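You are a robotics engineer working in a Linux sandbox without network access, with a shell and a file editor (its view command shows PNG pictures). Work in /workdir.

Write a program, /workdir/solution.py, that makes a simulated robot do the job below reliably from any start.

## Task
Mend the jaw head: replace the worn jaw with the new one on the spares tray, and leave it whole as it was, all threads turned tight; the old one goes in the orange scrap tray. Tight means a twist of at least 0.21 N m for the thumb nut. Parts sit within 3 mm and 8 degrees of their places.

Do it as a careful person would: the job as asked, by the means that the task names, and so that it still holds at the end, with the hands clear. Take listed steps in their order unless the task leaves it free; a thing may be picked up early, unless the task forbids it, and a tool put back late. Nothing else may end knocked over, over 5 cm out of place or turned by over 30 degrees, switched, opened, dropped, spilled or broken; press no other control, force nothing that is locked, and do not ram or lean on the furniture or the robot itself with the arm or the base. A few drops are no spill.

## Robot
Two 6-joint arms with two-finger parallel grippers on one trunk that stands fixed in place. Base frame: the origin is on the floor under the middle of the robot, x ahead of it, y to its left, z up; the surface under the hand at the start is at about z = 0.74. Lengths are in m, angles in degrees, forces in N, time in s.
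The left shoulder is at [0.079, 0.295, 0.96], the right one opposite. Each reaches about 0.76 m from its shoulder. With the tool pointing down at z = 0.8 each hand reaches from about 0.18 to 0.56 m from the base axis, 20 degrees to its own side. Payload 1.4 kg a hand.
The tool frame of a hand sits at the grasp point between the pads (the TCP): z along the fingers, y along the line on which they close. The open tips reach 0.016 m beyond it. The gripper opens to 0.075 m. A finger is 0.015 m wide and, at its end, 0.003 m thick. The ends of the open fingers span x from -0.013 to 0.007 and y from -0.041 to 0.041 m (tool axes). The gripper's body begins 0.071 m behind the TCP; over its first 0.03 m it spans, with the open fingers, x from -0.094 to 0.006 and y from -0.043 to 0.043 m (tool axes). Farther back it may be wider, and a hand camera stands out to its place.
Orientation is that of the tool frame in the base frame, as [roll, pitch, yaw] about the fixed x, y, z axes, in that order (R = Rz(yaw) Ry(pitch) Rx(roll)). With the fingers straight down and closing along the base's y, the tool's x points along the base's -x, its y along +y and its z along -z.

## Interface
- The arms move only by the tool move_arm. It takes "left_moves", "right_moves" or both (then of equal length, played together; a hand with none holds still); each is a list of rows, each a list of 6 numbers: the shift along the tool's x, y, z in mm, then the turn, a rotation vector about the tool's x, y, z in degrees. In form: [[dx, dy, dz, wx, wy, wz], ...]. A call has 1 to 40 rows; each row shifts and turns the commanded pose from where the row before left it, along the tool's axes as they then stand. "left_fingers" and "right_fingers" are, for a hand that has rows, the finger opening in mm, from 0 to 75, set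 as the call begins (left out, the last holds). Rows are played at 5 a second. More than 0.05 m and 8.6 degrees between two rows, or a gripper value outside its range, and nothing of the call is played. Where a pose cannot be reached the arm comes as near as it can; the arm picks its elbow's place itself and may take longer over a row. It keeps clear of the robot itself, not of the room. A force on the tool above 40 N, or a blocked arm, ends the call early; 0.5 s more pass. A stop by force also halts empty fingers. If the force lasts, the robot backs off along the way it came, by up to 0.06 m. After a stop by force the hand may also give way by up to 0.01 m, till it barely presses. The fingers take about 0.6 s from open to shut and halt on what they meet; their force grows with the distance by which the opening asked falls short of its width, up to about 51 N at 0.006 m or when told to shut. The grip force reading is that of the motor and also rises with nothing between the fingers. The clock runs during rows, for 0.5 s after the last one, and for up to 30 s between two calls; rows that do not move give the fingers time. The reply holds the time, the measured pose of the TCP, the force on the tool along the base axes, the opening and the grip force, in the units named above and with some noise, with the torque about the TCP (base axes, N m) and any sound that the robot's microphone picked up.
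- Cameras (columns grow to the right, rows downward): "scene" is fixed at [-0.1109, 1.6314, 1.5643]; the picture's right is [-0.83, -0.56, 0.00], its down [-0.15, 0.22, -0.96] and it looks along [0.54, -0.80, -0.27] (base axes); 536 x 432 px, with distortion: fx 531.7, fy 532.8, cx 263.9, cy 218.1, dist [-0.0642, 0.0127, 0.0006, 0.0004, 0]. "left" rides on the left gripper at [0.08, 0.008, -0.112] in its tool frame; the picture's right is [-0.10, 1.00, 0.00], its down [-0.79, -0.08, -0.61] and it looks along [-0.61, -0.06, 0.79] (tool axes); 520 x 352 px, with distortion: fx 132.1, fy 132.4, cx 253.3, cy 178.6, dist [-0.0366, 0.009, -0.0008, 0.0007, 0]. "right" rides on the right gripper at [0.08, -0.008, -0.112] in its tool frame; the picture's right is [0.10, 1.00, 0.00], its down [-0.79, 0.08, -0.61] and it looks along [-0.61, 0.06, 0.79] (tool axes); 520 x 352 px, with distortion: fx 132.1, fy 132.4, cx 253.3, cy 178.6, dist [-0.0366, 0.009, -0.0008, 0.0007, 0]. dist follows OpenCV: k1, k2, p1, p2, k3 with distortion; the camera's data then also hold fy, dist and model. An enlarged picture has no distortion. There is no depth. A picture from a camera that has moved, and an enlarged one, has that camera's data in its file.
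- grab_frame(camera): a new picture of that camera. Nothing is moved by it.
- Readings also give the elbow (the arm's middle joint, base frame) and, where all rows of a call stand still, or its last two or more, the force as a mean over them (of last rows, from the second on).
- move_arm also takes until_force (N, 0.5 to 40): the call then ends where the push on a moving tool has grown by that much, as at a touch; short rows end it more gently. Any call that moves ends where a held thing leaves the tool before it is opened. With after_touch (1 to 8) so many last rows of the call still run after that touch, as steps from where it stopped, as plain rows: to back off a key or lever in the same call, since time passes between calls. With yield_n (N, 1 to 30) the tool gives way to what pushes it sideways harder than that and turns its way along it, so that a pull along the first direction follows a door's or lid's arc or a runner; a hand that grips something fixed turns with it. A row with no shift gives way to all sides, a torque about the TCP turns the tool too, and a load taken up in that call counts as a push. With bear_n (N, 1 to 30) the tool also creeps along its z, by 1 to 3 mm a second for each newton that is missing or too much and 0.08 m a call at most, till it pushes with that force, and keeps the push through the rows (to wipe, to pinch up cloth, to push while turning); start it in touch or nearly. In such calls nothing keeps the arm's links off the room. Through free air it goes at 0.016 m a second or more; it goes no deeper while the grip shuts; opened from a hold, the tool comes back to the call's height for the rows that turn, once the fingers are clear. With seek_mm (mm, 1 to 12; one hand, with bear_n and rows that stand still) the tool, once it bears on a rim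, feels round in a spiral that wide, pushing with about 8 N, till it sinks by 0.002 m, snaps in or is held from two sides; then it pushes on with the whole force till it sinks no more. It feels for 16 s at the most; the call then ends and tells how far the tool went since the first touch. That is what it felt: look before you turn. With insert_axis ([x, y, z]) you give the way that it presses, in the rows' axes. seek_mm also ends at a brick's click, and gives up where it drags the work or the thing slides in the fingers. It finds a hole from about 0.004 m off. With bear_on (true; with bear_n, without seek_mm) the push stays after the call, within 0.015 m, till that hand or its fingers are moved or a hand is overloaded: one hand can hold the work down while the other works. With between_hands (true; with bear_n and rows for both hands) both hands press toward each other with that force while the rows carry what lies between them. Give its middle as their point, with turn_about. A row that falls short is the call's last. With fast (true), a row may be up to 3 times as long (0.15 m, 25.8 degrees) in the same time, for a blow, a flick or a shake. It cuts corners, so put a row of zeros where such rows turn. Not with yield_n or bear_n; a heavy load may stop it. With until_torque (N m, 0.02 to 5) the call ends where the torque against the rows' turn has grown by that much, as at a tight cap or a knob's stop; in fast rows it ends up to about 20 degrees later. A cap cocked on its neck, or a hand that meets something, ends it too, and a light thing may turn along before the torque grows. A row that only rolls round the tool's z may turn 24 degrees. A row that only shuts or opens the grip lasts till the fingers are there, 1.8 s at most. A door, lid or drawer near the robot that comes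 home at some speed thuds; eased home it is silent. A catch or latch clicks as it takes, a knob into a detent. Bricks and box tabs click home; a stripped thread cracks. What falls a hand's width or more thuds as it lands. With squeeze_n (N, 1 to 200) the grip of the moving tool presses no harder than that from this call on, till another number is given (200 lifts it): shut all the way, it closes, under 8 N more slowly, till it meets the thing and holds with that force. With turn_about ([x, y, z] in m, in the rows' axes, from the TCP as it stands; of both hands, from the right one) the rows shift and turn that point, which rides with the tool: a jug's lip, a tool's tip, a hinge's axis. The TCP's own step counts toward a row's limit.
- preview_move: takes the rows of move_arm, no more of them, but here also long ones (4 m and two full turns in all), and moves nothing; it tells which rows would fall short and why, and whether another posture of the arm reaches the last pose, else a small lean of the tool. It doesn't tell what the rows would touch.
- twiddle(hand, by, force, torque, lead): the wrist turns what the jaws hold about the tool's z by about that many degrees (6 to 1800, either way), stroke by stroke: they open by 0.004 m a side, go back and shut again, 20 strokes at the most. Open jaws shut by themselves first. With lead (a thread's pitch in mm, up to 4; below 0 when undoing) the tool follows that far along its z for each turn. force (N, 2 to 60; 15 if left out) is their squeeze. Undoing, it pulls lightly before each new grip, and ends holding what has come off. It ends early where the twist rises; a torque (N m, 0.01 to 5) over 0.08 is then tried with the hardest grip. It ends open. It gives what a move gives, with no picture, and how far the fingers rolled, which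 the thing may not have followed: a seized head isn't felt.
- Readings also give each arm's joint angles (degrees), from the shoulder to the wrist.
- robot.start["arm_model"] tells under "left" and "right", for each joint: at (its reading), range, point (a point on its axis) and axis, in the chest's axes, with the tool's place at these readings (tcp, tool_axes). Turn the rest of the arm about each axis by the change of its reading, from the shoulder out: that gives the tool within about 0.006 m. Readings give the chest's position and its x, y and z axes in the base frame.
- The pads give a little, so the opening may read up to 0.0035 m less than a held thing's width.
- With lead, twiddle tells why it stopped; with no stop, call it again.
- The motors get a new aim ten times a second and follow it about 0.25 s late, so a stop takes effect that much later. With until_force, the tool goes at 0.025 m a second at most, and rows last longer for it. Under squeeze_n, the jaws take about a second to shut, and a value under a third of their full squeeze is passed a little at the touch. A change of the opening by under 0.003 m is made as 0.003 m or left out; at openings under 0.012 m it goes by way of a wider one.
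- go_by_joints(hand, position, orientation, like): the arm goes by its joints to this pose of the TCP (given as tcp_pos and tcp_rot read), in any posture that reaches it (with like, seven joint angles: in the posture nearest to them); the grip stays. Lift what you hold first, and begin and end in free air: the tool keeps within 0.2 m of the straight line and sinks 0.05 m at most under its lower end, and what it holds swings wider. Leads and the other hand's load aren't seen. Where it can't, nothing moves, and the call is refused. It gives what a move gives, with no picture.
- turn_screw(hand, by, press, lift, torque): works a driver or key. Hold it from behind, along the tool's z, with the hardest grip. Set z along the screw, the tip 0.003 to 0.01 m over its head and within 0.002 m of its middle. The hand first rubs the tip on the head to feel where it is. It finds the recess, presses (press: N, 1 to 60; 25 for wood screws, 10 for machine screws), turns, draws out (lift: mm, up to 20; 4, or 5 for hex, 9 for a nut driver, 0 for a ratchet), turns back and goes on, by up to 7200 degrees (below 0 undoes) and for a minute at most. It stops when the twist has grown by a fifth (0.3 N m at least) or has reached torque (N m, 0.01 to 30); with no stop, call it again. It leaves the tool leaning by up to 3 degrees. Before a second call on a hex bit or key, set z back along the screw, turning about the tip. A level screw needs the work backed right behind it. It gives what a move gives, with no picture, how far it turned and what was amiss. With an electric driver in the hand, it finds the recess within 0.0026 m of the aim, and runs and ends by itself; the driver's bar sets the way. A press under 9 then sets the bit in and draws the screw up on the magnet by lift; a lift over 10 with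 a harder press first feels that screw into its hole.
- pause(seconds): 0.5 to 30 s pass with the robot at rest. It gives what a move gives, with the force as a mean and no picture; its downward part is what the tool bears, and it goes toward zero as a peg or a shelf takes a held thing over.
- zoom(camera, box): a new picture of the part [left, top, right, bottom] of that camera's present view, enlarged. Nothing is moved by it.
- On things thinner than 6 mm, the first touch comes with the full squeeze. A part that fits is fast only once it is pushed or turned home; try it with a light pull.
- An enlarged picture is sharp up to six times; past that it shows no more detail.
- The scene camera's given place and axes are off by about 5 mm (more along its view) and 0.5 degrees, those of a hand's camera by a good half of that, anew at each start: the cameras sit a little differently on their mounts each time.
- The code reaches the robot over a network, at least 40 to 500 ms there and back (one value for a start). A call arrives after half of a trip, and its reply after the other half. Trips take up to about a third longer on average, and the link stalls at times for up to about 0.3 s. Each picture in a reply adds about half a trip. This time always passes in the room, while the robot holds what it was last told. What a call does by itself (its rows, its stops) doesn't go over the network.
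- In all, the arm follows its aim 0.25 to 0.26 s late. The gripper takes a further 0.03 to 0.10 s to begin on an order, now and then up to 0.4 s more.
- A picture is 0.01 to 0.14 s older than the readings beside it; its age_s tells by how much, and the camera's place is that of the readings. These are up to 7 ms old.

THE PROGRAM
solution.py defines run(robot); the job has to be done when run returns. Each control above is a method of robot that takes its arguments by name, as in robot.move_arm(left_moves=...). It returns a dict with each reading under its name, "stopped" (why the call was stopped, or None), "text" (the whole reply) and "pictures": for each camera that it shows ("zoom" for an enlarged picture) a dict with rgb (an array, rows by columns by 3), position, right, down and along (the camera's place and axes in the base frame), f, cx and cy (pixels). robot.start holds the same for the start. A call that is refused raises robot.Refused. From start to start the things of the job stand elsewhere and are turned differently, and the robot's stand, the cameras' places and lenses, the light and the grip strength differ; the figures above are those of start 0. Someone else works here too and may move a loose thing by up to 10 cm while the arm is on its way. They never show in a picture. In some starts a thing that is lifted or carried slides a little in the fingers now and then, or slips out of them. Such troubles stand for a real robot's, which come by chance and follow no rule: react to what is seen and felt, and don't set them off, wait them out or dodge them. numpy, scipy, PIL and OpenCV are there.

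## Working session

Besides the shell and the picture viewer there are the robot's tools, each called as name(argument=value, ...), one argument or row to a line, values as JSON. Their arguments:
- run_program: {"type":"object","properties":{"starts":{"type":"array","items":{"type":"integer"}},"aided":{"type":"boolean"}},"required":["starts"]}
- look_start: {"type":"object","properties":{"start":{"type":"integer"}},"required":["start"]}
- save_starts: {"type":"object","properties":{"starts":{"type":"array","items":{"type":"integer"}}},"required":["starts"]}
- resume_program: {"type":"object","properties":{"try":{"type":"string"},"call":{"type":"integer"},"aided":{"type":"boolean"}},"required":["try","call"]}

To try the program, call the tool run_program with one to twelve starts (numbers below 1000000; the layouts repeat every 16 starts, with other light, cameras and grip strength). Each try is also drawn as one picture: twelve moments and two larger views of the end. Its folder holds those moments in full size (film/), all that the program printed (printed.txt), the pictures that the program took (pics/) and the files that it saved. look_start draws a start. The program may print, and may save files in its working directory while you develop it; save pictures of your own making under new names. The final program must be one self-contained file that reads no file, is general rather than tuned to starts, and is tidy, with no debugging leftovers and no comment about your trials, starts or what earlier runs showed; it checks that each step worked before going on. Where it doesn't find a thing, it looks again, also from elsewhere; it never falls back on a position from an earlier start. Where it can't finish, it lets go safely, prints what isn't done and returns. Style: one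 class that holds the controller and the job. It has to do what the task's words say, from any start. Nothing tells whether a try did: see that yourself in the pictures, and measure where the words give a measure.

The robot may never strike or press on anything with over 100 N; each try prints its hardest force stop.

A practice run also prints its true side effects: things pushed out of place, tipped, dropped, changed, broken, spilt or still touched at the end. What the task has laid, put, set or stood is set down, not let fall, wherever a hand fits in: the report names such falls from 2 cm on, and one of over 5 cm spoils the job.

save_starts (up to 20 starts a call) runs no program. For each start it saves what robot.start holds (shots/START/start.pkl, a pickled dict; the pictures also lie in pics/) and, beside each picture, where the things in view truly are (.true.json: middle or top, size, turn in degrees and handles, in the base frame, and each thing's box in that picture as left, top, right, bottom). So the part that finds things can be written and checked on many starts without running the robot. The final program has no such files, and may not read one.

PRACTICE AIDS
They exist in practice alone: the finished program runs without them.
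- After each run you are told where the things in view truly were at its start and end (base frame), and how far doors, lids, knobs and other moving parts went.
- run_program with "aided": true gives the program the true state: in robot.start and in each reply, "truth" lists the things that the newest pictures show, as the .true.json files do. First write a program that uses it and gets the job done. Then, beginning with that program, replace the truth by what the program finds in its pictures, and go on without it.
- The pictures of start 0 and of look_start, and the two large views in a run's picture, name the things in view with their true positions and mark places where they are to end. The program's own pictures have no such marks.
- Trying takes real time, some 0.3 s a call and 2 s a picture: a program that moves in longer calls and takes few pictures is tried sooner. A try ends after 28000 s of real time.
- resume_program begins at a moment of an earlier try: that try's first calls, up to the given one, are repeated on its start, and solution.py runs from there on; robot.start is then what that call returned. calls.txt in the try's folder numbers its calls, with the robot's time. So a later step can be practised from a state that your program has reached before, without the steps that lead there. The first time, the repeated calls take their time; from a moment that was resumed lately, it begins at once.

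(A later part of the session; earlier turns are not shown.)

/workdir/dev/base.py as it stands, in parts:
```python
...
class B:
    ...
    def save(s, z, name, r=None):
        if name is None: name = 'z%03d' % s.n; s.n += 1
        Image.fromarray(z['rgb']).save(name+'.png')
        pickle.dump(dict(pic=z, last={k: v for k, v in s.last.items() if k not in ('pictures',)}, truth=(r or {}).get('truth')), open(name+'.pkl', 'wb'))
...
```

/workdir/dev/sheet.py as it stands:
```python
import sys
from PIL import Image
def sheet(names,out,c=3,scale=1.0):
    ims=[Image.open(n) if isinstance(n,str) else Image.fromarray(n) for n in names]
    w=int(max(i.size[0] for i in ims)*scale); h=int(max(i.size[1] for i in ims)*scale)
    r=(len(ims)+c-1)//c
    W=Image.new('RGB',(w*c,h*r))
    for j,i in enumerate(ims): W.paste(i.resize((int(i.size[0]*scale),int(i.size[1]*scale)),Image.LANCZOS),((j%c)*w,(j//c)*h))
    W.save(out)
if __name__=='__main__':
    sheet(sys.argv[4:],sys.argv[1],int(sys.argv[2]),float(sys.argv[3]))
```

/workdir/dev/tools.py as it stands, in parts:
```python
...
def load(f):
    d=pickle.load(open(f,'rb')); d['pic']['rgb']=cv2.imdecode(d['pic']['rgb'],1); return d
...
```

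```bash
cd /workdir; grep -n "left thumb nut\|flipped\|TROUBLE\|confirm" runs/027_start56/log.txt | grep -v "pic d" | cut -c1-230 | head -70
```

```text
2: 662.6 STEP 3 take the left thumb nut off
9: 669.5 found left thumb nut [] level [(0.4, 47), (0.26, 103), (0.76, 78)]
11: 669.5 found left thumb nut [] level [(0.39, 72), (0.32, 110), (0.46, 76)]
13: 669.5 found left thumb nut [] level [(0.55, 44), (0.61, 18), (0.57, 72)]
15: 669.5 found left thumb nut [(0.86, 110, array([-93., 316.,   4.]), 179), (0.87, 71, array([-93., 315.,   5.]), 0)] level [(0.87, 71), (0.36, 110), (0.39, 84)]
17: 688.9 confirm [(0.91, 110), (0.89, 72)] [-95.31 316.89  13.02  -0.02 179.76   0.69]
98: 903.9 TROUBLE the new jaw slipped out of the fingers
114: 974.3 confirm [(0.29, 79)] [  20.59 -156.34   49.09  131.97   77.13   18.76]
116: 981.1 confirm [(0.41, 86)] [   9.41 -155.74   57.85  133.57   78.45   17.65]
133:1036.9 confirm [(0.3, 88), (0.29, 111), (0.39, 76)] [ -52.85   -2.27   65.71 -114.01   76.95  -66.91]
135:1042.8 confirm [(0.38, 82), (0.51, 94), (0.42, 77)] [ -35.09  -15.15   55.25  -27.9  -126.32  -79.36]
137:1049.0 confirm [(0.16, 95)] [-60.02 -45.66  81.13 -47.08  93.3  -17.94]
139:1054.8 confirm [(0.26, 92)] [-45.23 -34.51  71.72 -46.64  93.34 -17.15]
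153:1101.4 confirm [(0.94, 85), (0.74, 115), (0.47, 85), (0.6, 90)] [  36.1  -167.81    5.59   82.03   48.19   48.06]
156:1101.4 TROUBLE the new jaw cannot be carried from where it lies
165:1128.0 confirm [(0.93, 96), (0.83, 109)] [  36.19 -163.72    2.56   80.81   46.4    46.98]
189:1240.0 confirm [(0.93, 103), (0.87, 119)] [-168.22  267.79    6.18   79.5    45.39   46.68]
206:1297.7 confirm [(0.92, 112), (0.89, 97), (0.6, 115), (0.63, 87)] [-188.99  363.55    6.66   88.04   24.09   23.47]
223:1360.9 confirm [(0.96, 118), (0.95, 88)] [-179.46  345.2    -4.23   -0.42    1.5  -170.64]
365:1549.4 flipped (0.5, 110)
368:1554.9 flipped (0.4857142857142857, 105)
371:1559.6 flipped (0.5047619047619047, 105)
481:1970.6 STEP 12 screw the left thumb nut on
482:1970.6 plan left thumb nut left -70.0 -135.0 [-151.55  293.81   16.28   81.38  -68.28   73.27] False
483:1978.9 measure left thumb nut 0.85 106 [-1.78  0.88  1.14  0.04  0.28  0.05] at [ -93.52  317.78   11.89   -0.04 -179.96   -0.63]
485:1978.9 flipped (0.7692307692307693, 78)
486:1984.5 measure left thumb nut 0.87 97 [ 1.18 -1.2   0.15  0.1   0.04  0.02] at [ -94.71  316.58   11.73   -0.08 -179.91   -0.48]
488:1984.5 flipped (0.7191011235955056, 89)
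489:1989.2 measure left thumb nut 0.84 97 [-0.09 -0.43 -0.26  0.01 -0.06  0.03] at [ -94.62  316.15   11.99   -0.12 -179.98   -0.47]
491:1989.2 flipped (0.6853932584269663, 89)
494:2004.2 measure left thumb nut 0.95 80 [-1.34  1.02  0.19 -0.26  0.11 -0.  ] at [-153.05  295.03   39.96   81.11  -68.08   73.41]
500:2023.6 found left thumb nut [(0.91, 89, array([-161.,  286.,   15.]), 91), (0.7, 94, array([-160.,  286.,   12.]), 89)] level [(0.38, 71), (0.46, 109), (0.91, 88)]
502:2030.7 confirm [(0.93, 87), (0.62, 104)] [-162.81  295.8    14.44   77.8   -64.9    76.16]
504:2030.7 plan left thumb nut left -0.0 -45.0 [-164.68  314.12    0.93   -3.67   -5.23  -69.93] False
505:2038.4 measure left thumb nut 0.86 71 [-1.   -0.27 -0.67 -0.09  0.49 -0.  ] at [-162.67  296.53   13.45   77.34  -64.61   76.36]
507:2038.4 flipped (0.5596330275229358, 109)
508:2043.9 measure left thumb nut 0.77 60 [-0.04  0.2   0.64  1.81 -0.15 -0.11] at [-162.75  295.87   13.41   78.81  -63.66   77.51]
510:2043.9 flipped (0.4883720930232558, 86)
513:2061.9 measure left thumb nut 0.86 49 [-0.18 -0.37 -1.11  0.08 -1.11  0.  ] at [-165.7   313.18   25.93   -4.35   -6.06  -69.93]
519:2081.7 found left thumb nut [(0.99, 72, array([-165.,  316.,    6.]), 0)] level [(0.99, 72), (0.57, 110), (0.49, 82)]
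521:2088.9 confirm [(0.97, 71)] [-165.33  315.59   -3.69   -0.28   -0.45    0.03]
523:2088.9 plan left thumb nut left 80.0 15.0 [ 0.   70.   80.5   0.    0.   59.79] True
524:2095.2 measure left thumb nut 0.87 71 [ 0.73  0.55  0.98 -0.21  0.06  0.01] at [-164.5   315.24   -2.7    -0.18   -0.38  -59.97]
526:2095.2 flipped (0.5596330275229358, 109)
527:2100.8 measure left thumb nut 0.83 71 [ 0.15 -0.79  0.41 -0.01 -0.02  0.02] at [-165.11  314.72   -2.29   -0.2    -0.39  -59.95]
529:2100.8 flipped (0.5504587155963303, 109)
534:2116.3 measure left thumb nut 0.96 48 [ 1.    0.03 -1.02  1.1  -0.21 -0.  ] at [ 0.75 69.9  99.98  0.72  0.   59.82]
538:2121.4 measure left thumb nut 0.98 48 [ 0.06 -0.02 -0.04 -0.06 -0.05 -0.  ] at [-0.13 69.63 90.19 -0.1   0.06 59.69]
544:2127.2 measure left thumb nut 0.98 48 [ 0.07 -0.02 -0.06 -0.11 -0.06 -0.  ] at [ 2.81 69.19 84.23 -0.73 -0.94 59.7 ]
548:2132.5 measure left thumb nut 0.94 48 [-0.04  0.01  0.03  0.02  0.   -0.  ] at [-0.59 69.22 89.45  0.17  0.08 59.82]
553:2137.4 measure left thumb nut 0.96 48 [-0.08 -0.    0.06 -0.04  0.01 -0.  ] at [-0.33 67.75 89.3  -0.17  0.07 59.81]
558:2142.2 measure left thumb nut 0.94 48 [ 0.1  -0.   -0.07  0.04 -0.04 -0.  ] at [-0.93 69.64 88.47  0.06 -0.1  59.67]
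563:2147.1 measure left thumb nut 0.96 48 [-0.04 -0.01  0.03 -0.08  0.01 -0.  ] at [-1.74 67.74 87.34 -0.11  0.04 59.61]
569:2152.8 measure left thumb nut 0.98 48 [ 0.04 -0.   -0.02 -0.06 -0.06 -0.  ] at [ 1.08 67.48 83.99 -1.09 -0.59 59.52]
573:2158.1 measure left thumb nut 0.96 48 [-0.06  0.    0.05 -0.    0.01 -0.  ] at [ 1.33 70.19 89.15  0.06 -0.24 60.05]
578:2162.9 measure left thumb nut 0.96 48 [ 0.04 -0.   -0.03 -0.01 -0.06 -0.  ] at [-0.69 68.81 89.75  0.1   0.18 59.62]
583:2167.8 measure left thumb nut 0.96 48 [ 0.   -0.   -0.    0.03 -0.01 -0.  ] at [ 0.9  68.86 90.83 -0.2  -0.12 59.86]
588:2172.7 measure left thumb nut 0.96 48 [-0.02 -0.01  0.02 -0.03  0.01 -0.  ] at [ 0.06 70.72 89.04 -0.02  0.05 59.93]
594:2178.6 measure left thumb nut 0.94 48 [ 0.02 -0.01 -0.02 -0.1  -0.01 -0.  ] at [ 2.36 69.06 84.41 -0.96 -0.85 59.84]
598:2183.8 measure left thumb nut 0.94 48 [-0.   -0.01  0.01  0.01 -0.03 -0.  ] at [ 0.37 70.55 86.67  0.08 -0.09 59.93]
603:2188.7 measure left thumb nut 0.96 48 [ 0.04  0.   -0.02 -0.03 -0.06 -0.  ] at [ 1.95 71.27 90.53  0.05 -0.2  59.95]
608:2193.6 measure left thumb nut 0.94 48 [-0.08 -0.    0.06 -0.02  0.03 -0.  ] at [ 0.58 71.82 88.42 -0.14  0.14 59.75]
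614:2199.5 measure left thumb nut 1.0 48 [-0.01  0.01 -0.    0.01  0.05 -0.  ] at [ 2.93 72.37 84.55 -0.59 -0.96 59.68]
618:2204.7 measure left thumb nut 0.94 48 [ 0.04 -0.01 -0.03 -0.05 -0.06 -0.  ] at [-3.39 69.73 86.91 -0.1   0.46 59.75]
623:2209.6 measure left thumb nut 0.94 48 [-0.05 -0.01  0.04 -0.01  0.04 -0.  ] at [-1.51 70.24 87.41  0.01 -0.08 59.76]
629:2215.2 measure left thumb nut 1.0 48 [-0.09  0.01  0.03  0.1   0.12 -0.  ] at [-0.15 70.61 79.62 -0.37 -0.67 59.4 ]
635:2234.0 measure left thumb nut 0.89 72 [-0.07  0.58 -0.44 -0.   -0.   -0.  ] at [-0.53 70.23 80.06  0.   -0.   59.54]
641:2253.4 measure left thumb nut 0.92 71 [-0.03  0.51 -0.18 -0.   -0.   -0.  ] at [-0.46 70.23 79.38  0.   -0.   59.76]
647:2273.5 measure left thumb nut 0.87 71 [-0.07  0.51  0.07 -0.   -0.   -0.  ] at [-0.48 70.19 78.96  0.   -0.   59.82]
653:2305.6 measure left thumb nut 0.97 71 [-0.    0.55 -0.05 -0.   -0.    0.  ] at [-0.48 70.28 77.9   0.   -0.   59.76]
```

```bash
cd /workdir; python3 dev/final.py; grep -n "print(\|open(\|truth\|sleep\|import " solution.py; grep -n "#" solution.py | cut -c1-150; python3 -c "import ast;ast.parse(open('/workdir/solution.py').read())"; python3 -m pyflakes solution.py 2>&1 | head
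```

```text
1875 lines; over 130: 0 over 120: 0 max 120
6:from functools import lru_cache, partial
7:from itertools import islice
8:from types import SimpleNamespace
10:import cv2
11:import numpy as np
12:from scipy.optimize import least_squares
13:from scipy.spatial import ConvexHull
14:from scipy.spatial.transform import Rotation
1745:        print(f'The {nut.name} is tight at {twisted:.2f} N m.')
1858:                print(f'Trying to {name}: {trouble}.')
1868:                print('Not done: ' + '; '.join(name for name, _ in steps[k:]) + '.')
1870:        print('The jaw head is mended.')
17:# ---------------------------------------------------------------- rigid motions (4 x 4, mm)
83:# ---------------------------------------------------------------- shapes
197:# ---------------------------------------------------------------- pictures
410:# ---------------------------------------------------------------- kinematics
477:# ---------------------------------------------------------------- the parts (mm, each standing on z = 0)
484:LOWEST_TILT, HIGHEST_TILT = -39, 45     # of the fingers that set a part down on the table
566:# colour: the mask that it shows in; period: the turn after which it looks the same; step: the search's step in turn;
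567:# falls: the turns after which it can lie flat when it has fallen over; steepest: how far it may lean against a thing;
568:# pad: where the fingers take it; yaws: from which sides they put it in; holds: other grips (pad, roll, yaws);
569:# widths: along its axes; weight (N) and its middle; entry: how far it slides down to its seat.
646:# ---------------------------------------------------------------- the robot and the job
649:JOINTS = [0, 1, 3, 4, 5, 6]                             # of the seven readings, those that belong to a real joint
650:ELBOW_RANGE = (22, 140)                                 # short of both the stretched and the folded arm
651:STIFFNESS = np.array([80.0, 80, 80, 10, 10, 10])        # of the joints, N m per radian
652:WIGGLE = np.array([0.8, 0.7, -0.9, 1.5, 1.5, 1.5])      # degrees that shake each joint out of its friction
653:BODY_FRONT, BODY_TOP = 188, 867                         # the robot's own body, in the base frame
657:TILTS = (20, 12, 28, 4, 36, 43)                         # of the fingers in a grasp, the handiest first
660:STROKES = ((10, 85), (15, 72), (20, 60), (25, 55), (28, 48), (32, 40))      # tilt and half swing round a nut
661:MAP_HALF, MAP_CELL = 450, 5                             # the map of the bare table
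664:HARD_GRIP, LIGHT_GRIP = 100, 30                         # N
665:TIGHT, TWIST_AIMED = 0.21, 0.34                         # N m
721:    # ------------------------------------------------------------ readings
777:    # ------------------------------------------------------------ moving
894:    # ------------------------------------------------------------ looking
1016:    # ------------------------------------------------------------ getting to know the bench
1295:    # ------------------------------------------------------------ planning
1442:    # ------------------------------------------------------------ handling parts
1602:    # ------------------------------------------------------------ the thumb nuts
1747:    # ------------------------------------------------------------ the job
python3.13: No module named pyflakes
```

run_program(
  starts=[1000,1001,1002,1003,1004,1005,1006,1007,1008,1009,1010,1011],
)

```text
start 1000: the program ran to its end; ended at 1824 s after 768 calls; force stops 0; side effects: none; picture: runs/028_start1000/film.png
truly, at the start (base frame, m): jaw middle [0.504, 0.151, 0.781], turned 135.0 degrees; jaw middle [0.493, -0.149, 0.765], turned -10.0 degrees; cam ring middle [0.508, 0.13, 0.812], turned -90.0 degrees; funnel bridge middle [0.525, 0.13, 0.82], turned -90.0 degrees; thumb nut middle [0.525, 0.2, 0.82], turned -90.0 degrees; thumb nut middle [0.525, 0.06, 0.82], turned -90.0 degrees; orange scrap tray top [0.64, -0.17, 0.744], turned -90.0 degrees; spares tray middle [0.497, -0.149, 0.748], turned -100.0 degrees
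truly, at the end (base frame, m): jaw middle [0.546, 0.109, 0.781], turned -45.0 degrees; jaw middle [0.504, 0.151, 0.781], turned 135.0 degrees; jaw middle [0.504, 0.109, 0.781], turned -136.0 degrees; cam ring middle [0.509, 0.13, 0.812], turned -90.0 degrees; funnel bridge middle [0.526, 0.129, 0.82], turned -90.0 degrees; thumb nut middle [0.525, 0.2, 0.82], turned 82.0 degrees; thumb nut middle [0.525, 0.06, 0.82], turned -2.0 degrees; worn jaw middle [0.635, -0.169, 0.765], turned -166.0 degrees; orange scrap tray top [0.64, -0.17, 0.744], turned -90.0 degrees; spares tray middle [0.497, -0.149, 0.748], turned -100.0 degrees
The right thumb nut is tight at 0.35 N m.
The left thumb nut is tight at 0.37 N m.
The right thumb nut is tight at 0.35 N m.
The jaw head is mended.

start 1001: the program ran to its end; ended at 1990 s after 803 calls; force stops 0; side effects: none; picture: runs/028_start1001/film.png
truly, at the start (base frame, m): jaw middle [0.504, 0.151, 0.781], turned 135.0 degrees; jaw middle [0.452, -0.198, 0.765], turned -30.0 degrees; cam ring middle [0.508, 0.13, 0.812], turned -90.0 degrees; funnel bridge middle [0.525, 0.13, 0.82], turned -90.0 degrees; thumb nut middle [0.525, 0.2, 0.82], turned -90.0 degrees; thumb nut middle [0.525, 0.06, 0.82], turned -90.0 degrees; worn jaw middle [0.504, 0.109, 0.781], turned -135.0 degrees; orange scrap tray top [0.64, -0.17, 0.744], turned -90.0 degrees; spares tray middle [0.455, -0.2, 0.748], turned -120.0 degrees
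truly, at the end (base frame, m): jaw middle [0.546, 0.109, 0.781], turned -45.0 degrees; jaw middle [0.546, 0.151, 0.781], turned 45.0 degrees; jaw middle [0.504, 0.151, 0.781], turned 135.0 degrees; jaw middle [0.504, 0.109, 0.781], turned -136.0 degrees; cam ring middle [0.508, 0.13, 0.812], turned -90.0 degrees; funnel bridge middle [0.526, 0.13, 0.82], turned -90.0 degrees; thumb nut middle [0.525, 0.2, 0.82], turned 12.0 degrees; thumb nut middle [0.525, 0.06, 0.82], turned 71.0 degrees; worn jaw middle [0.643, -0.171, 0.765], turned -169.0 degrees; orange scrap tray top [0.64, -0.17, 0.744], turned -90.0 degrees; spares tray middle [0.455, -0.2, 0.748], turned -120.0 degrees
Trying to put the cam ring back: the cam ring is not where it was.
The right thumb nut is tight at 0.37 N m.
The left thumb nut is tight at 0.36 N m.
The right thumb nut is tight at 0.34 N m.
The jaw head is mended.

start 1002: the program ran to its end; ended at 2342 s after 846 calls; force stops 0; side effects: none; picture: runs/028_start1002/film.png
truly, at the start (base frame, m): jaw middle [0.504, 0.151, 0.781], turned 135.0 degrees; jaw middle [0.444, -0.111, 0.765], turned -5.0 degrees; cam ring middle [0.508, 0.13, 0.812], turned -90.0 degrees; funnel bridge middle [0.525, 0.13, 0.82], turned -90.0 degrees; thumb nut middle [0.525, 0.2, 0.82], turned -90.0 degrees; thumb nut middle [0.525, 0.06, 0.82], turned -90.0 degrees; worn jaw middle [0.504, 0.109, 0.781], turned -135.0 degrees; orange scrap tray top [0.64, -0.17, 0.744], turned -90.0 degrees; spares tray middle [0.448, -0.112, 0.748], turned -95.0 degrees
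truly, at the end (base frame, m): jaw middle [0.546, 0.109, 0.781], turned -45.0 degrees; jaw middle [0.504, 0.151, 0.781], turned 135.0 degrees; jaw middle [0.504, 0.109, 0.781], turned -136.0 degrees; cam ring middle [0.508, 0.13, 0.812], turned -90.0 degrees; funnel bridge middle [0.526, 0.131, 0.82], turned -90.0 degrees; thumb nut middle [0.525, 0.2, 0.82], turned 93.0 degrees; thumb nut middle [0.525, 0.06, 0.82], turned 10.0 degrees; worn jaw middle [0.638, -0.17, 0.765], turned -166.0 degrees; orange scrap tray top [0.64, -0.17, 0.744], turned -90.0 degrees; spares tray middle [0.448, -0.112, 0.748], turned -95.0 degrees
Trying to screw the right thumb nut on: the right thumb nut is not where it was.
Trying to screw the right thumb nut on: the right thumb nut slipped out of the fingers.
The right thumb nut is tight at 0.40 N m.
The left thumb nut is tight at 0.39 N m.
Trying to check that the right thumb nut is still tight: the right thumb nut is not seen on its stud.
The right thumb nut is tight at 0.37 N m.
The jaw head is mended.

start 1003: the program ran to its end; ended at 2005 s after 768 calls; force stops 0; side effects: none; picture: runs/028_start1003/film.png
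truly, at the start (base frame, m): jaw middle [0.504, 0.201, 0.781], turned 135.0 degrees; jaw middle [0.491, -0.105, 0.765], turned 1.0 degrees; cam ring middle [0.508, 0.18, 0.812], turned -90.0 degrees; funnel bridge middle [0.525, 0.18, 0.82], turned -90.0 degrees; thumb nut middle [0.525, 0.25, 0.82], turned -90.0 degrees; orange scrap tray top [0.64, -0.12, 0.744], turned -90.0 degrees; spares tray middle [0.495, -0.105, 0.748], turned -89.0 degrees; scrap tray middle [0.64, -0.12, 0.755], turned -90.0 degrees
truly, at the end (base frame, m): jaw middle [0.546, 0.159, 0.781], turned -45.0 degrees; jaw middle [0.504, 0.201, 0.781], turned 135.0 degrees; jaw middle [0.504, 0.159, 0.781], turned -135.0 degrees; cam ring middle [0.509, 0.18, 0.812], turned -90.0 degrees; funnel bridge middle [0.526, 0.18, 0.82], turned -90.0 degrees; thumb nut middle [0.525, 0.25, 0.82], turned -43.0 degrees; thumb nut middle [0.525, 0.11, 0.82], turned 79.0 degrees; worn jaw middle [0.639, -0.121, 0.765], turned -162.0 degrees; orange scrap tray top [0.64, -0.12, 0.744], turned -90.0 degrees; spares tray middle [0.495, -0.105, 0.748], turned -89.0 degrees
The right thumb nut is tight at 0.40 N m.
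The left thumb nut is tight at 0.36 N m.
The right thumb nut is tight at 0.38 N m.
The jaw head is mended.

start 1004: the program ran to its end; ended at 2056 s after 750 calls; force stops 0; side effects: none; picture: runs/028_start1004/film.png
truly, at the start (base frame, m): jaw middle [0.504, 0.151, 0.781], turned 135.0 degrees; jaw middle [0.413, -0.185, 0.765], turned 10.0 degrees; cam ring middle [0.508, 0.13, 0.812], turned -90.0 degrees; funnel bridge middle [0.525, 0.13, 0.82], turned -90.0 degrees; thumb nut middle [0.525, 0.2, 0.82], turned -90.0 degrees; thumb nut middle [0.525, 0.06, 0.82], turned -90.0 degrees; worn jaw middle [0.504, 0.109, 0.781], turned -135.0 degrees; orange scrap tray top [0.64, -0.17, 0.744], turned -90.0 degrees; spares tray middle [0.417, -0.184, 0.748], turned -80.0 degrees
truly, at the end (base frame, m): jaw middle [0.546, 0.108, 0.781], turned -45.0 degrees; jaw middle [0.504, 0.151, 0.781], turned 135.0 degrees; jaw middle [0.504, 0.109, 0.781], turned -136.0 degrees; cam ring middle [0.508, 0.129, 0.812], turned -90.0 degrees; funnel bridge middle [0.526, 0.129, 0.82], turned -90.0 degrees; thumb nut middle [0.525, 0.2, 0.82], turned 14.0 degrees; thumb nut middle [0.525, 0.06, 0.82], turned 73.0 degrees; worn jaw middle [0.639, -0.166, 0.765], turned -165.0 degrees; orange scrap tray top [0.64, -0.17, 0.744], turned -90.0 degrees; spares tray middle [0.417, -0.184, 0.748], turned -80.0 degrees
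The right thumb nut is tight at 0.39 N m.
The left thumb nut is tight at 0.38 N m.
The right thumb nut is tight at 0.34 N m.
The jaw head is mended.

start 1005: the program ran to its end; ended at 1771 s after 712 calls; force stops 0; side effects: none; picture: runs/028_start1005/film.png
truly, at the start (base frame, m): jaw middle [0.504, 0.151, 0.781], turned 135.0 degrees; jaw middle [0.448, -0.175, 0.765], turned -2.0 degrees; cam ring middle [0.508, 0.13, 0.812], turned -90.0 degrees; funnel bridge middle [0.525, 0.13, 0.82], turned -90.0 degrees; thumb nut middle [0.525, 0.2, 0.82], turned -90.0 degrees; thumb nut middle [0.525, 0.06, 0.82], turned -90.0 degrees; worn jaw middle [0.504, 0.109, 0.781], turned -135.0 degrees; orange scrap tray top [0.64, -0.17, 0.744], turned -90.0 degrees; spares tray middle [0.452, -0.175, 0.748], turned -92.0 degrees
truly, at the end (base frame, m): jaw middle [0.546, 0.109, 0.781], turned -45.0 degrees; jaw middle [0.504, 0.151, 0.781], turned 135.0 degrees; jaw middle [0.504, 0.109, 0.781], turned -136.0 degrees; cam ring middle [0.508, 0.129, 0.812], turned -90.0 degrees; funnel bridge middle [0.526, 0.129, 0.82], turned -90.0 degrees; thumb nut middle [0.525, 0.2, 0.82], turned 5.0 degrees; thumb nut middle [0.525, 0.06, 0.82], turned 71.0 degrees; worn jaw middle [0.641, -0.169, 0.765], turned -167.0 degrees; orange scrap tray top [0.64, -0.17, 0.744], turned -90.0 degrees; spares tray middle [0.452, -0.175, 0.748], turned -92.0 degrees
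The right thumb nut is tight at 0.37 N m.
The left thumb nut is tight at 0.40 N m.
The right thumb nut is tight at 0.41 N m.
The jaw head is mended.

start 1006: the program ran to its end; ended at 2028 s after 782 calls; force stops 0; side effects: none; picture: runs/028_start1006/film.png
truly, at the start (base frame, m): jaw middle [0.504, 0.151, 0.781], turned 135.0 degrees; jaw middle [0.463, -0.069, 0.765], turned -5.0 degrees; cam ring middle [0.508, 0.13, 0.812], turned -90.0 degrees; funnel bridge middle [0.525, 0.13, 0.82], turned -90.0 degrees; thumb nut middle [0.525, 0.2, 0.82], turned -90.0 degrees; thumb nut middle [0.525, 0.06, 0.82], turned -90.0 degrees; orange scrap tray top [0.64, -0.17, 0.744], turned -90.0 degrees; spares tray middle [0.467, -0.069, 0.748], turned -95.0 degrees
truly, at the end (base frame, m): jaw middle [0.546, 0.109, 0.781], turned -45.0 degrees; jaw middle [0.504, 0.151, 0.781], turned 135.0 degrees; jaw middle [0.504, 0.109, 0.781], turned -135.0 degrees; cam ring middle [0.509, 0.129, 0.812], turned -90.0 degrees; funnel bridge middle [0.526, 0.129, 0.82], turned -90.0 degrees; thumb nut middle [0.525, 0.2, 0.82], turned -54.0 degrees; thumb nut middle [0.525, 0.06, 0.82], turned 2.0 degrees; worn jaw middle [0.645, -0.176, 0.765], turned -168.0 degrees; orange scrap tray top [0.64, -0.17, 0.744], turned -90.0 degrees; spares tray middle [0.467, -0.069, 0.748], turned -95.0 degrees
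The right thumb nut is tight at 0.41 N m.
The left thumb nut is tight at 0.41 N m.
The right thumb nut is tight at 0.37 N m.
The jaw head is mended.

start 1007: the program ran to its end; ended at 2116 s after 878 calls; force stops 0; side effects: none; picture: runs/028_start1007/film.png
truly, at the start (base frame, m): jaw middle [0.504, 0.151, 0.781], turned 135.0 degrees; jaw middle [0.435, -0.19, 0.765], turned 38.0 degrees; cam ring middle [0.508, 0.13, 0.812], turned -90.0 degrees; funnel bridge middle [0.525, 0.13, 0.82], turned -90.0 degrees; thumb nut middle [0.525, 0.2, 0.82], turned -90.0 degrees; thumb nut middle [0.525, 0.06, 0.82], turned -90.0 degrees; orange scrap tray top [0.64, -0.17, 0.744], turned -90.0 degrees; spares tray middle [0.438, -0.187, 0.748], turned -52.0 degrees
truly, at the end (base frame, m): jaw middle [0.546, 0.109, 0.781], turned -45.0 degrees; jaw middle [0.503, 0.151, 0.781], turned 135.0 degrees; jaw middle [0.504, 0.109, 0.781], turned -135.0 degrees; cam ring middle [0.508, 0.13, 0.812], turned -90.0 degrees; funnel bridge middle [0.526, 0.13, 0.82], turned -90.0 degrees; thumb nut middle [0.525, 0.2, 0.82], turned 17.0 degrees; thumb nut middle [0.525, 0.06, 0.82], turned 79.0 degrees; worn jaw middle [0.637, -0.167, 0.765], turned -166.0 degrees; orange scrap tray top [0.64, -0.17, 0.744], turned -90.0 degrees; spares tray middle [0.438, -0.187, 0.748], turned -52.0 degrees
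Trying to take the funnel bridge off: the funnel bridge slipped out of the fingers.
Trying to take the funnel bridge off: the funnel bridge slipped out of the fingers.
The right thumb nut is tight at 0.39 N m.
Trying to screw the left thumb nut on: the left thumb nut slipped out of the fingers.
The left thumb nut is tight at 0.36 N m.
The right thumb nut is tight at 0.40 N m.
The jaw head is mended.

start 1008: the program ran to its end; ended at 1923 s after 748 calls; force stops 0; side effects: none; picture: runs/028_start1008/film.png
truly, at the start (base frame, m): jaw middle [0.504, 0.201, 0.781], turned 135.0 degrees; jaw middle [0.466, -0.165, 0.765], turned -14.0 degrees; cam ring middle [0.508, 0.18, 0.812], turned -90.0 degrees; funnel bridge middle [0.525, 0.18, 0.82], turned -90.0 degrees; thumb nut middle [0.525, 0.25, 0.82], turned -90.0 degrees; thumb nut middle [0.525, 0.11, 0.82], turned -90.0 degrees; worn jaw middle [0.504, 0.159, 0.781], turned -135.0 degrees; orange scrap tray top [0.64, -0.12, 0.744], turned -90.0 degrees; spares tray middle [0.47, -0.166, 0.748], turned -104.0 degrees
truly, at the end (base frame, m): jaw middle [0.546, 0.159, 0.781], turned -45.0 degrees; jaw middle [0.504, 0.201, 0.781], turned 135.0 degrees; jaw middle [0.504, 0.159, 0.781], turned -136.0 degrees; cam ring middle [0.508, 0.18, 0.812], turned -90.0 degrees; funnel bridge middle [0.526, 0.181, 0.82], turned -90.0 degrees; thumb nut middle [0.525, 0.25, 0.82], turned 7.0 degrees; thumb nut middle [0.525, 0.11, 0.82], turned -33.0 degrees; worn jaw middle [0.632, -0.117, 0.765], turned -137.0 degrees; orange scrap tray top [0.64, -0.12, 0.744], turned -90.0 degrees; spares tray middle [0.47, -0.166, 0.748], turned -104.0 degrees
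The right thumb nut is tight at 0.39 N m.
The left thumb nut is tight at 0.40 N m.
The right thumb nut is tight at 0.35 N m.
The jaw head is mended.

start 1009: the program ran to its end; ended at 2067 s after 738 calls; force stops 0; side effects: none; picture: runs/028_start1009/film.png
truly, at the start (base frame, m): jaw middle [0.504, 0.151, 0.781], turned 135.0 degrees; jaw middle [0.41, -0.182, 0.765], turned 36.0 degrees; cam ring middle [0.508, 0.13, 0.812], turned -90.0 degrees; funnel bridge middle [0.525, 0.13, 0.82], turned -90.0 degrees; thumb nut middle [0.525, 0.2, 0.82], turned -90.0 degrees; thumb nut middle [0.525, 0.06, 0.82], turned -90.0 degrees; worn jaw middle [0.504, 0.109, 0.781], turned -135.0 degrees; spares tray middle [0.413, -0.18, 0.748], turned -54.0 degrees
truly, at the end (base frame, m): jaw middle [0.546, 0.109, 0.781], turned -45.0 degrees; jaw middle [0.546, 0.151, 0.781], turned 45.0 degrees; jaw middle [0.504, 0.151, 0.781], turned 135.0 degrees; jaw middle [0.504, 0.109, 0.781], turned -136.0 degrees; cam ring middle [0.508, 0.13, 0.812], turned -90.0 degrees; funnel bridge middle [0.526, 0.13, 0.82], turned -90.0 degrees; thumb nut middle [0.525, 0.2, 0.82], turned -2.0 degrees; thumb nut middle [0.525, 0.06, 0.82], turned 69.0 degrees; worn jaw middle [0.639, -0.162, 0.765], turned -167.0 degrees; orange scrap tray top [0.64, -0.17, 0.744], turned -90.0 degrees; spares tray middle [0.413, -0.18, 0.748], turned -54.0 degrees
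Trying to take the left thumb nut off: the left thumb nut slipped out of the fingers.
Trying to put the cam ring back: the cam ring slipped out of the fingers.
The right thumb nut is tight at 0.40 N m.
The left thumb nut is tight at 0.41 N m.
The right thumb nut is tight at 0.35 N m.
The jaw head is mended.

start 1010: the program ran to its end; ended at 1923 s after 717 calls; force stops 0; side effects: none; picture: runs/028_start1010/film.png
truly, at the start (base frame, m): jaw middle [0.504, 0.151, 0.781], turned 135.0 degrees; jaw middle [0.489, -0.11, 0.765], turned -17.0 degrees; cam ring middle [0.508, 0.13, 0.812], turned -90.0 degrees; funnel bridge middle [0.525, 0.13, 0.82], turned -90.0 degrees; thumb nut middle [0.525, 0.2, 0.82], turned -90.0 degrees; thumb nut middle [0.525, 0.06, 0.82], turned -90.0 degrees; worn jaw middle [0.504, 0.109, 0.781], turned -135.0 degrees; orange scrap tray top [0.64, -0.17, 0.744], turned -90.0 degrees; spares tray middle [0.493, -0.111, 0.748], turned -107.0 degrees
truly, at the end (base frame, m): jaw middle [0.546, 0.109, 0.781], turned -45.0 degrees; jaw middle [0.504, 0.151, 0.781], turned 135.0 degrees; jaw middle [0.504, 0.108, 0.781], turned -136.0 degrees; cam ring middle [0.508, 0.129, 0.812], turned -90.0 degrees; funnel bridge middle [0.525, 0.131, 0.82], turned -90.0 degrees; thumb nut middle [0.525, 0.2, 0.82], turned 11.0 degrees; thumb nut middle [0.525, 0.06, 0.82], turned 70.0 degrees; worn jaw middle [0.638, -0.17, 0.765], turned -168.0 degrees; orange scrap tray top [0.64, -0.17, 0.744], turned -90.0 degrees; spares tray middle [0.493, -0.111, 0.748], turned -107.0 degrees
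Trying to put the funnel bridge back: the funnel bridge is not where it was.
The right thumb nut is tight at 0.42 N m.
The left thumb nut is tight at 0.38 N m.
The right thumb nut is tight at 0.39 N m.
The jaw head is mended.

start 1011: the program ran to its end; ended at 2186 s after 834 calls; force stops 0; side effects: none; picture: runs/028_start1011/film.png
truly, at the start (base frame, m): jaw middle [0.285, -0.349, 0.765], turned -10.0 degrees; cam ring middle [0.522, -0.196, 0.812], turned -135.0 degrees; funnel bridge middle [0.534, -0.209, 0.82], turned -135.0 degrees; thumb nut middle [0.583, -0.159, 0.82], turned -135.0 degrees; thumb nut middle [0.484, -0.258, 0.82], turned -135.0 degrees; worn jaw middle [0.504, -0.209, 0.781], turned 180.0 degrees; orange scrap tray top [0.403, -0.502, 0.744], turned -135.0 degrees; spares tray middle [0.289, -0.35, 0.748], turned -100.0 degrees; scrap tray middle [0.403, -0.502, 0.755], turned -135.0 degrees
truly, at the end (base frame, m): jaw middle [0.534, -0.239, 0.781], turned -90.0 degrees; jaw middle [0.534, -0.179, 0.781], turned 90.0 degrees; jaw middle [0.504, -0.208, 0.781], turned -180.0 degrees; cam ring middle [0.523, -0.196, 0.812], turned -136.0 degrees; funnel bridge middle [0.535, -0.209, 0.82], turned -135.0 degrees; thumb nut middle [0.583, -0.159, 0.82], turned -82.0 degrees; thumb nut middle [0.484, -0.258, 0.82], turned -6.0 degrees; worn jaw middle [0.402, -0.504, 0.765], turned 149.0 degrees; orange scrap tray top [0.403, -0.502, 0.744], turned -135.0 degrees; spares tray middle [0.289, -0.35, 0.748], turned -100.0 degrees; scrap tray middle [0.403, -0.502, 0.755], turned -135.0 degrees; leaflet middle [0.711, -0.357, 0.873], turned -127.0 degrees
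The right thumb nut is tight at 0.35 N m.
The left thumb nut is tight at 0.35 N m.
The right thumb nut is tight at 0.34 N m.
The jaw head is mended.
```

```bash
cd /workdir; cp solution.py dev/solution_028.py; ls runs/028_start1002 runs/028_start1002/film; ls runs/028_start1002/pics | tail -30; python3 -c "
from PIL import Image
print(Image.open('runs/028_start1002/film.png').size)"
```

```text
runs/028_start1002:
calls.txt
film
film.png
pics
printed.txt
solution.py

runs/028_start1002/film:
00_0s.png
01_69s.png
02_135s.png
03_220s.png
04_359s.png
05_562s.png
06_774s.png
07_1010s.png
08_1256s.png
09_1560s.png
10_1923s.png
11_2342s.png
859_zoom.json
859_zoom.png
861_zoom.json
861_zoom.png
862_zoom.json
862_zoom.png
874_zoom.json
874_zoom.png
875_zoom.json
875_zoom.png
878_left.json
878_left.png
879_zoom.json
879_zoom.png
880_zoom.json
880_zoom.png
882_zoom.json
882_zoom.png
884_zoom.json
884_zoom.png
886_zoom.json
886_zoom.png
887_zoom.json
887_zoom.png
898_zoom.json
898_zoom.png
899_zoom.json
899_zoom.png
911_right.json
911_right.png
(1280, 1000)
```

View /workdir/runs/028_start1002/film.png

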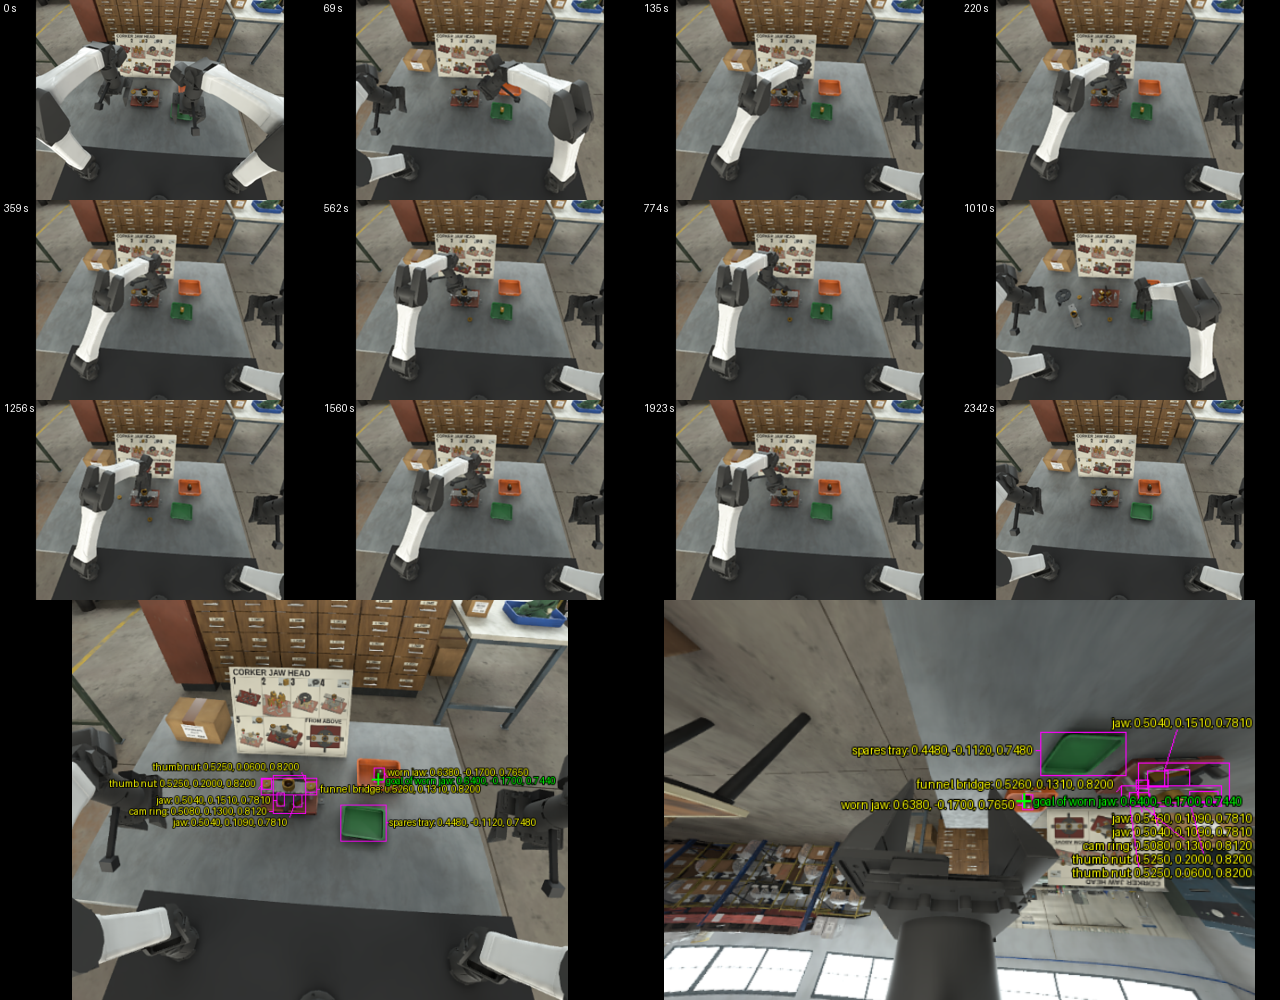

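```bash
cd /workdir; cat > /tmp/last.py <<'EOF'
import glob, sys, json, numpy as np
from PIL import Image, ImageDraw
ims=[]
for r in sorted(glob.glob(sys.argv[1])):
    z=sorted(glob.glob(r+'/pics/*_zoom.png'), key=lambda f:int(f.split('/')[-1].split('_')[0]))
    pair=[]
    for f in z[::-1]:
        j=json.load(open(f[:-4]+'.json'))
        pair.append(f)
        if len(pair)==2: break
    im=Image.open(pair[1]).convert('RGB'); ImageDraw.Draw(im).text((5,5),r.split('_')[-1]+' '+pair[1].split('/')[-1],fill=(255,255,0)); ims.append(im)
w,h=ims[0].size; S=Image.new('RGB',(w*3,h*((len(ims)+2)//3)))
for k,i in enumerate(ims): S.paste(i,((k%3)*w,(k//3)*h))
S.save('/tmp/s.png')
EOF
python3 /tmp/last.py 'runs/028_start*'
```

```text
(no output)
```

View /tmp/s.png

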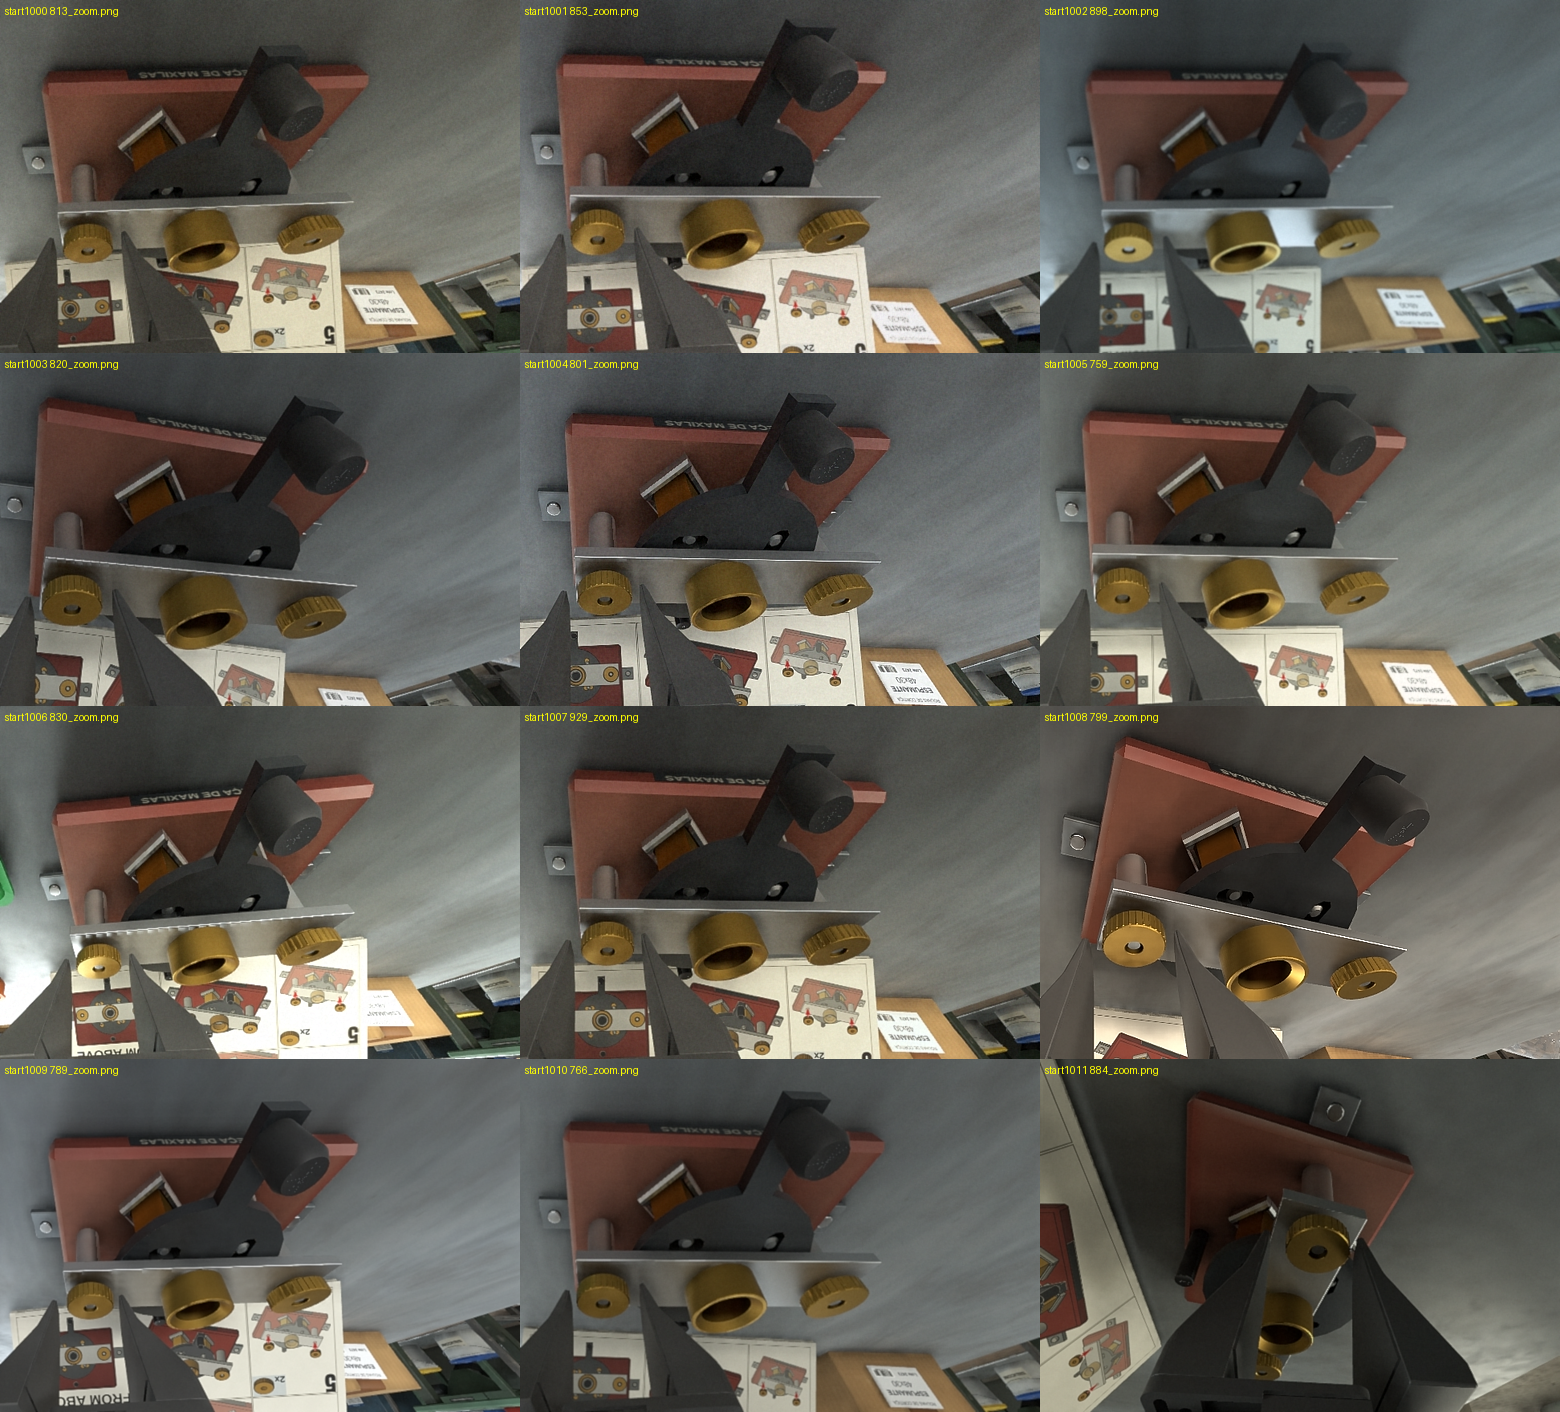

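```bash
cd /workdir; tail -75 runs/028_start1002/calls.txt | cut -c1-110 | awk '{print}' | head -75; ls runs/028_start1002/pics/*.png | sort -t/ -k4 -n | tail -28 | xargs -n1 basename | tr '\n' ' '
```

```text
772 2169.5 s move_arm
773 2171.0 s move_arm
774 2172.6 s move_arm
775 2174.9 s move_arm
776 2176.7 s move_arm
777 2178.5 s move_arm
778 2180.3 s move_arm
779 2182.1 s move_arm
780 2187.4 s move_arm
781 2187.9 s zoom
782 2188.6 s zoom
783 2190.3 s move_arm
784 2192.6 s move_arm
785 2194.4 s move_arm
786 2196.2 s move_arm
787 2197.9 s move_arm
788 2199.7 s move_arm
789 2201.4 s move_arm
790 2203.1 s move_arm
791 2204.7 s move_arm
792 2206.7 s move_arm
793 2214.5 s move_arm
794 2215.0 s zoom
795 2223.2 s move_arm
796 2223.7 s zoom
797 2224.4 s zoom
798 2226.0 s move_arm
799 2228.8 s move_arm
800 2230.4 s move_arm
801 2231.7 s move_arm
802 2233.9 s move_arm
803 2235.7 s move_arm
804 2237.4 s move_arm
805 2239.2 s move_arm
806 2240.9 s move_arm
807 2246.4 s move_arm
808 2246.8 s zoom
809 2247.7 s zoom
810 2253.9 s move_arm
811 2260.3 s move_arm
812 2260.7 s grab_frame
813 2261.4 s zoom
814 2263.9 s zoom
815 2270.5 s move_arm
816 2270.9 s zoom
817 2279.9 s move_arm
818 2280.3 s zoom
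819 2288.6 s move_arm
820 2289.0 s zoom
821 2289.7 s zoom
822 2291.4 s move_arm
823 2293.9 s move_arm
824 2295.5 s move_arm
825 2296.8 s move_arm
826 2299.1 s move_arm
827 2300.9 s move_arm
828 2302.6 s move_arm
829 2304.4 s move_arm
830 2306.2 s move_arm
831 2311.6 s move_arm
832 2312.0 s zoom
833 2312.7 s zoom
834 2314.4 s move_arm
835 2316.7 s move_arm
836 2318.5 s move_arm
837 2320.3 s move_arm
838 2322.1 s move_arm
839 2323.8 s move_arm
840 2325.6 s move_arm
841 2327.1 s move_arm
842 2329.1 s move_arm
843 2333.7 s move_arm
844 2337.7 s move_arm
845 2338.1 s grab_frame
846 2342.2 s move_arm
756_zoom.png 758_zoom.png 759_zoom.png 766_zoom.png 767_zoom.png 785_zoom.png 786_zoom.png 805_zoom.png 806_zoom.png 825_zoom.png 826_zoom.png 846_zoom.png 847_zoom.png 859_zoom.png 861_zoom.png 862_zoom.png 874_zoom.png 875_zoom.png 878_left.png 879_zoom.png 880_zoom.png 882_zoom.png 884_zoom.png 886_zoom.png 887_zoom.png 898_zoom.png 899_zoom.png 911_right.png 
```

```bash
cd /workdir; p=runs/028_start1002/pics; python3 dev/sheet.py /tmp/s.png 3 1.0 $p/862_zoom.png $p/874_zoom.png $p/875_zoom.png $p/887_zoom.png $p/898_zoom.png $p/899_zoom.png; for r in runs/02[3-7]_start*; do grep -h "measure .* thumb nut" $r/log.txt | awk '{print $6}'; done | sort -n | awk '{a[NR]=$1} END{print NR, a[1],a[2],a[3],a[5],a[10],a[20],a[50],a[int(NR*.05)],a[int(NR/2)]}'
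```

```text
711 0.62 0.65 0.66 0.66 0.71 0.76 0.79 0.78 0.9
```

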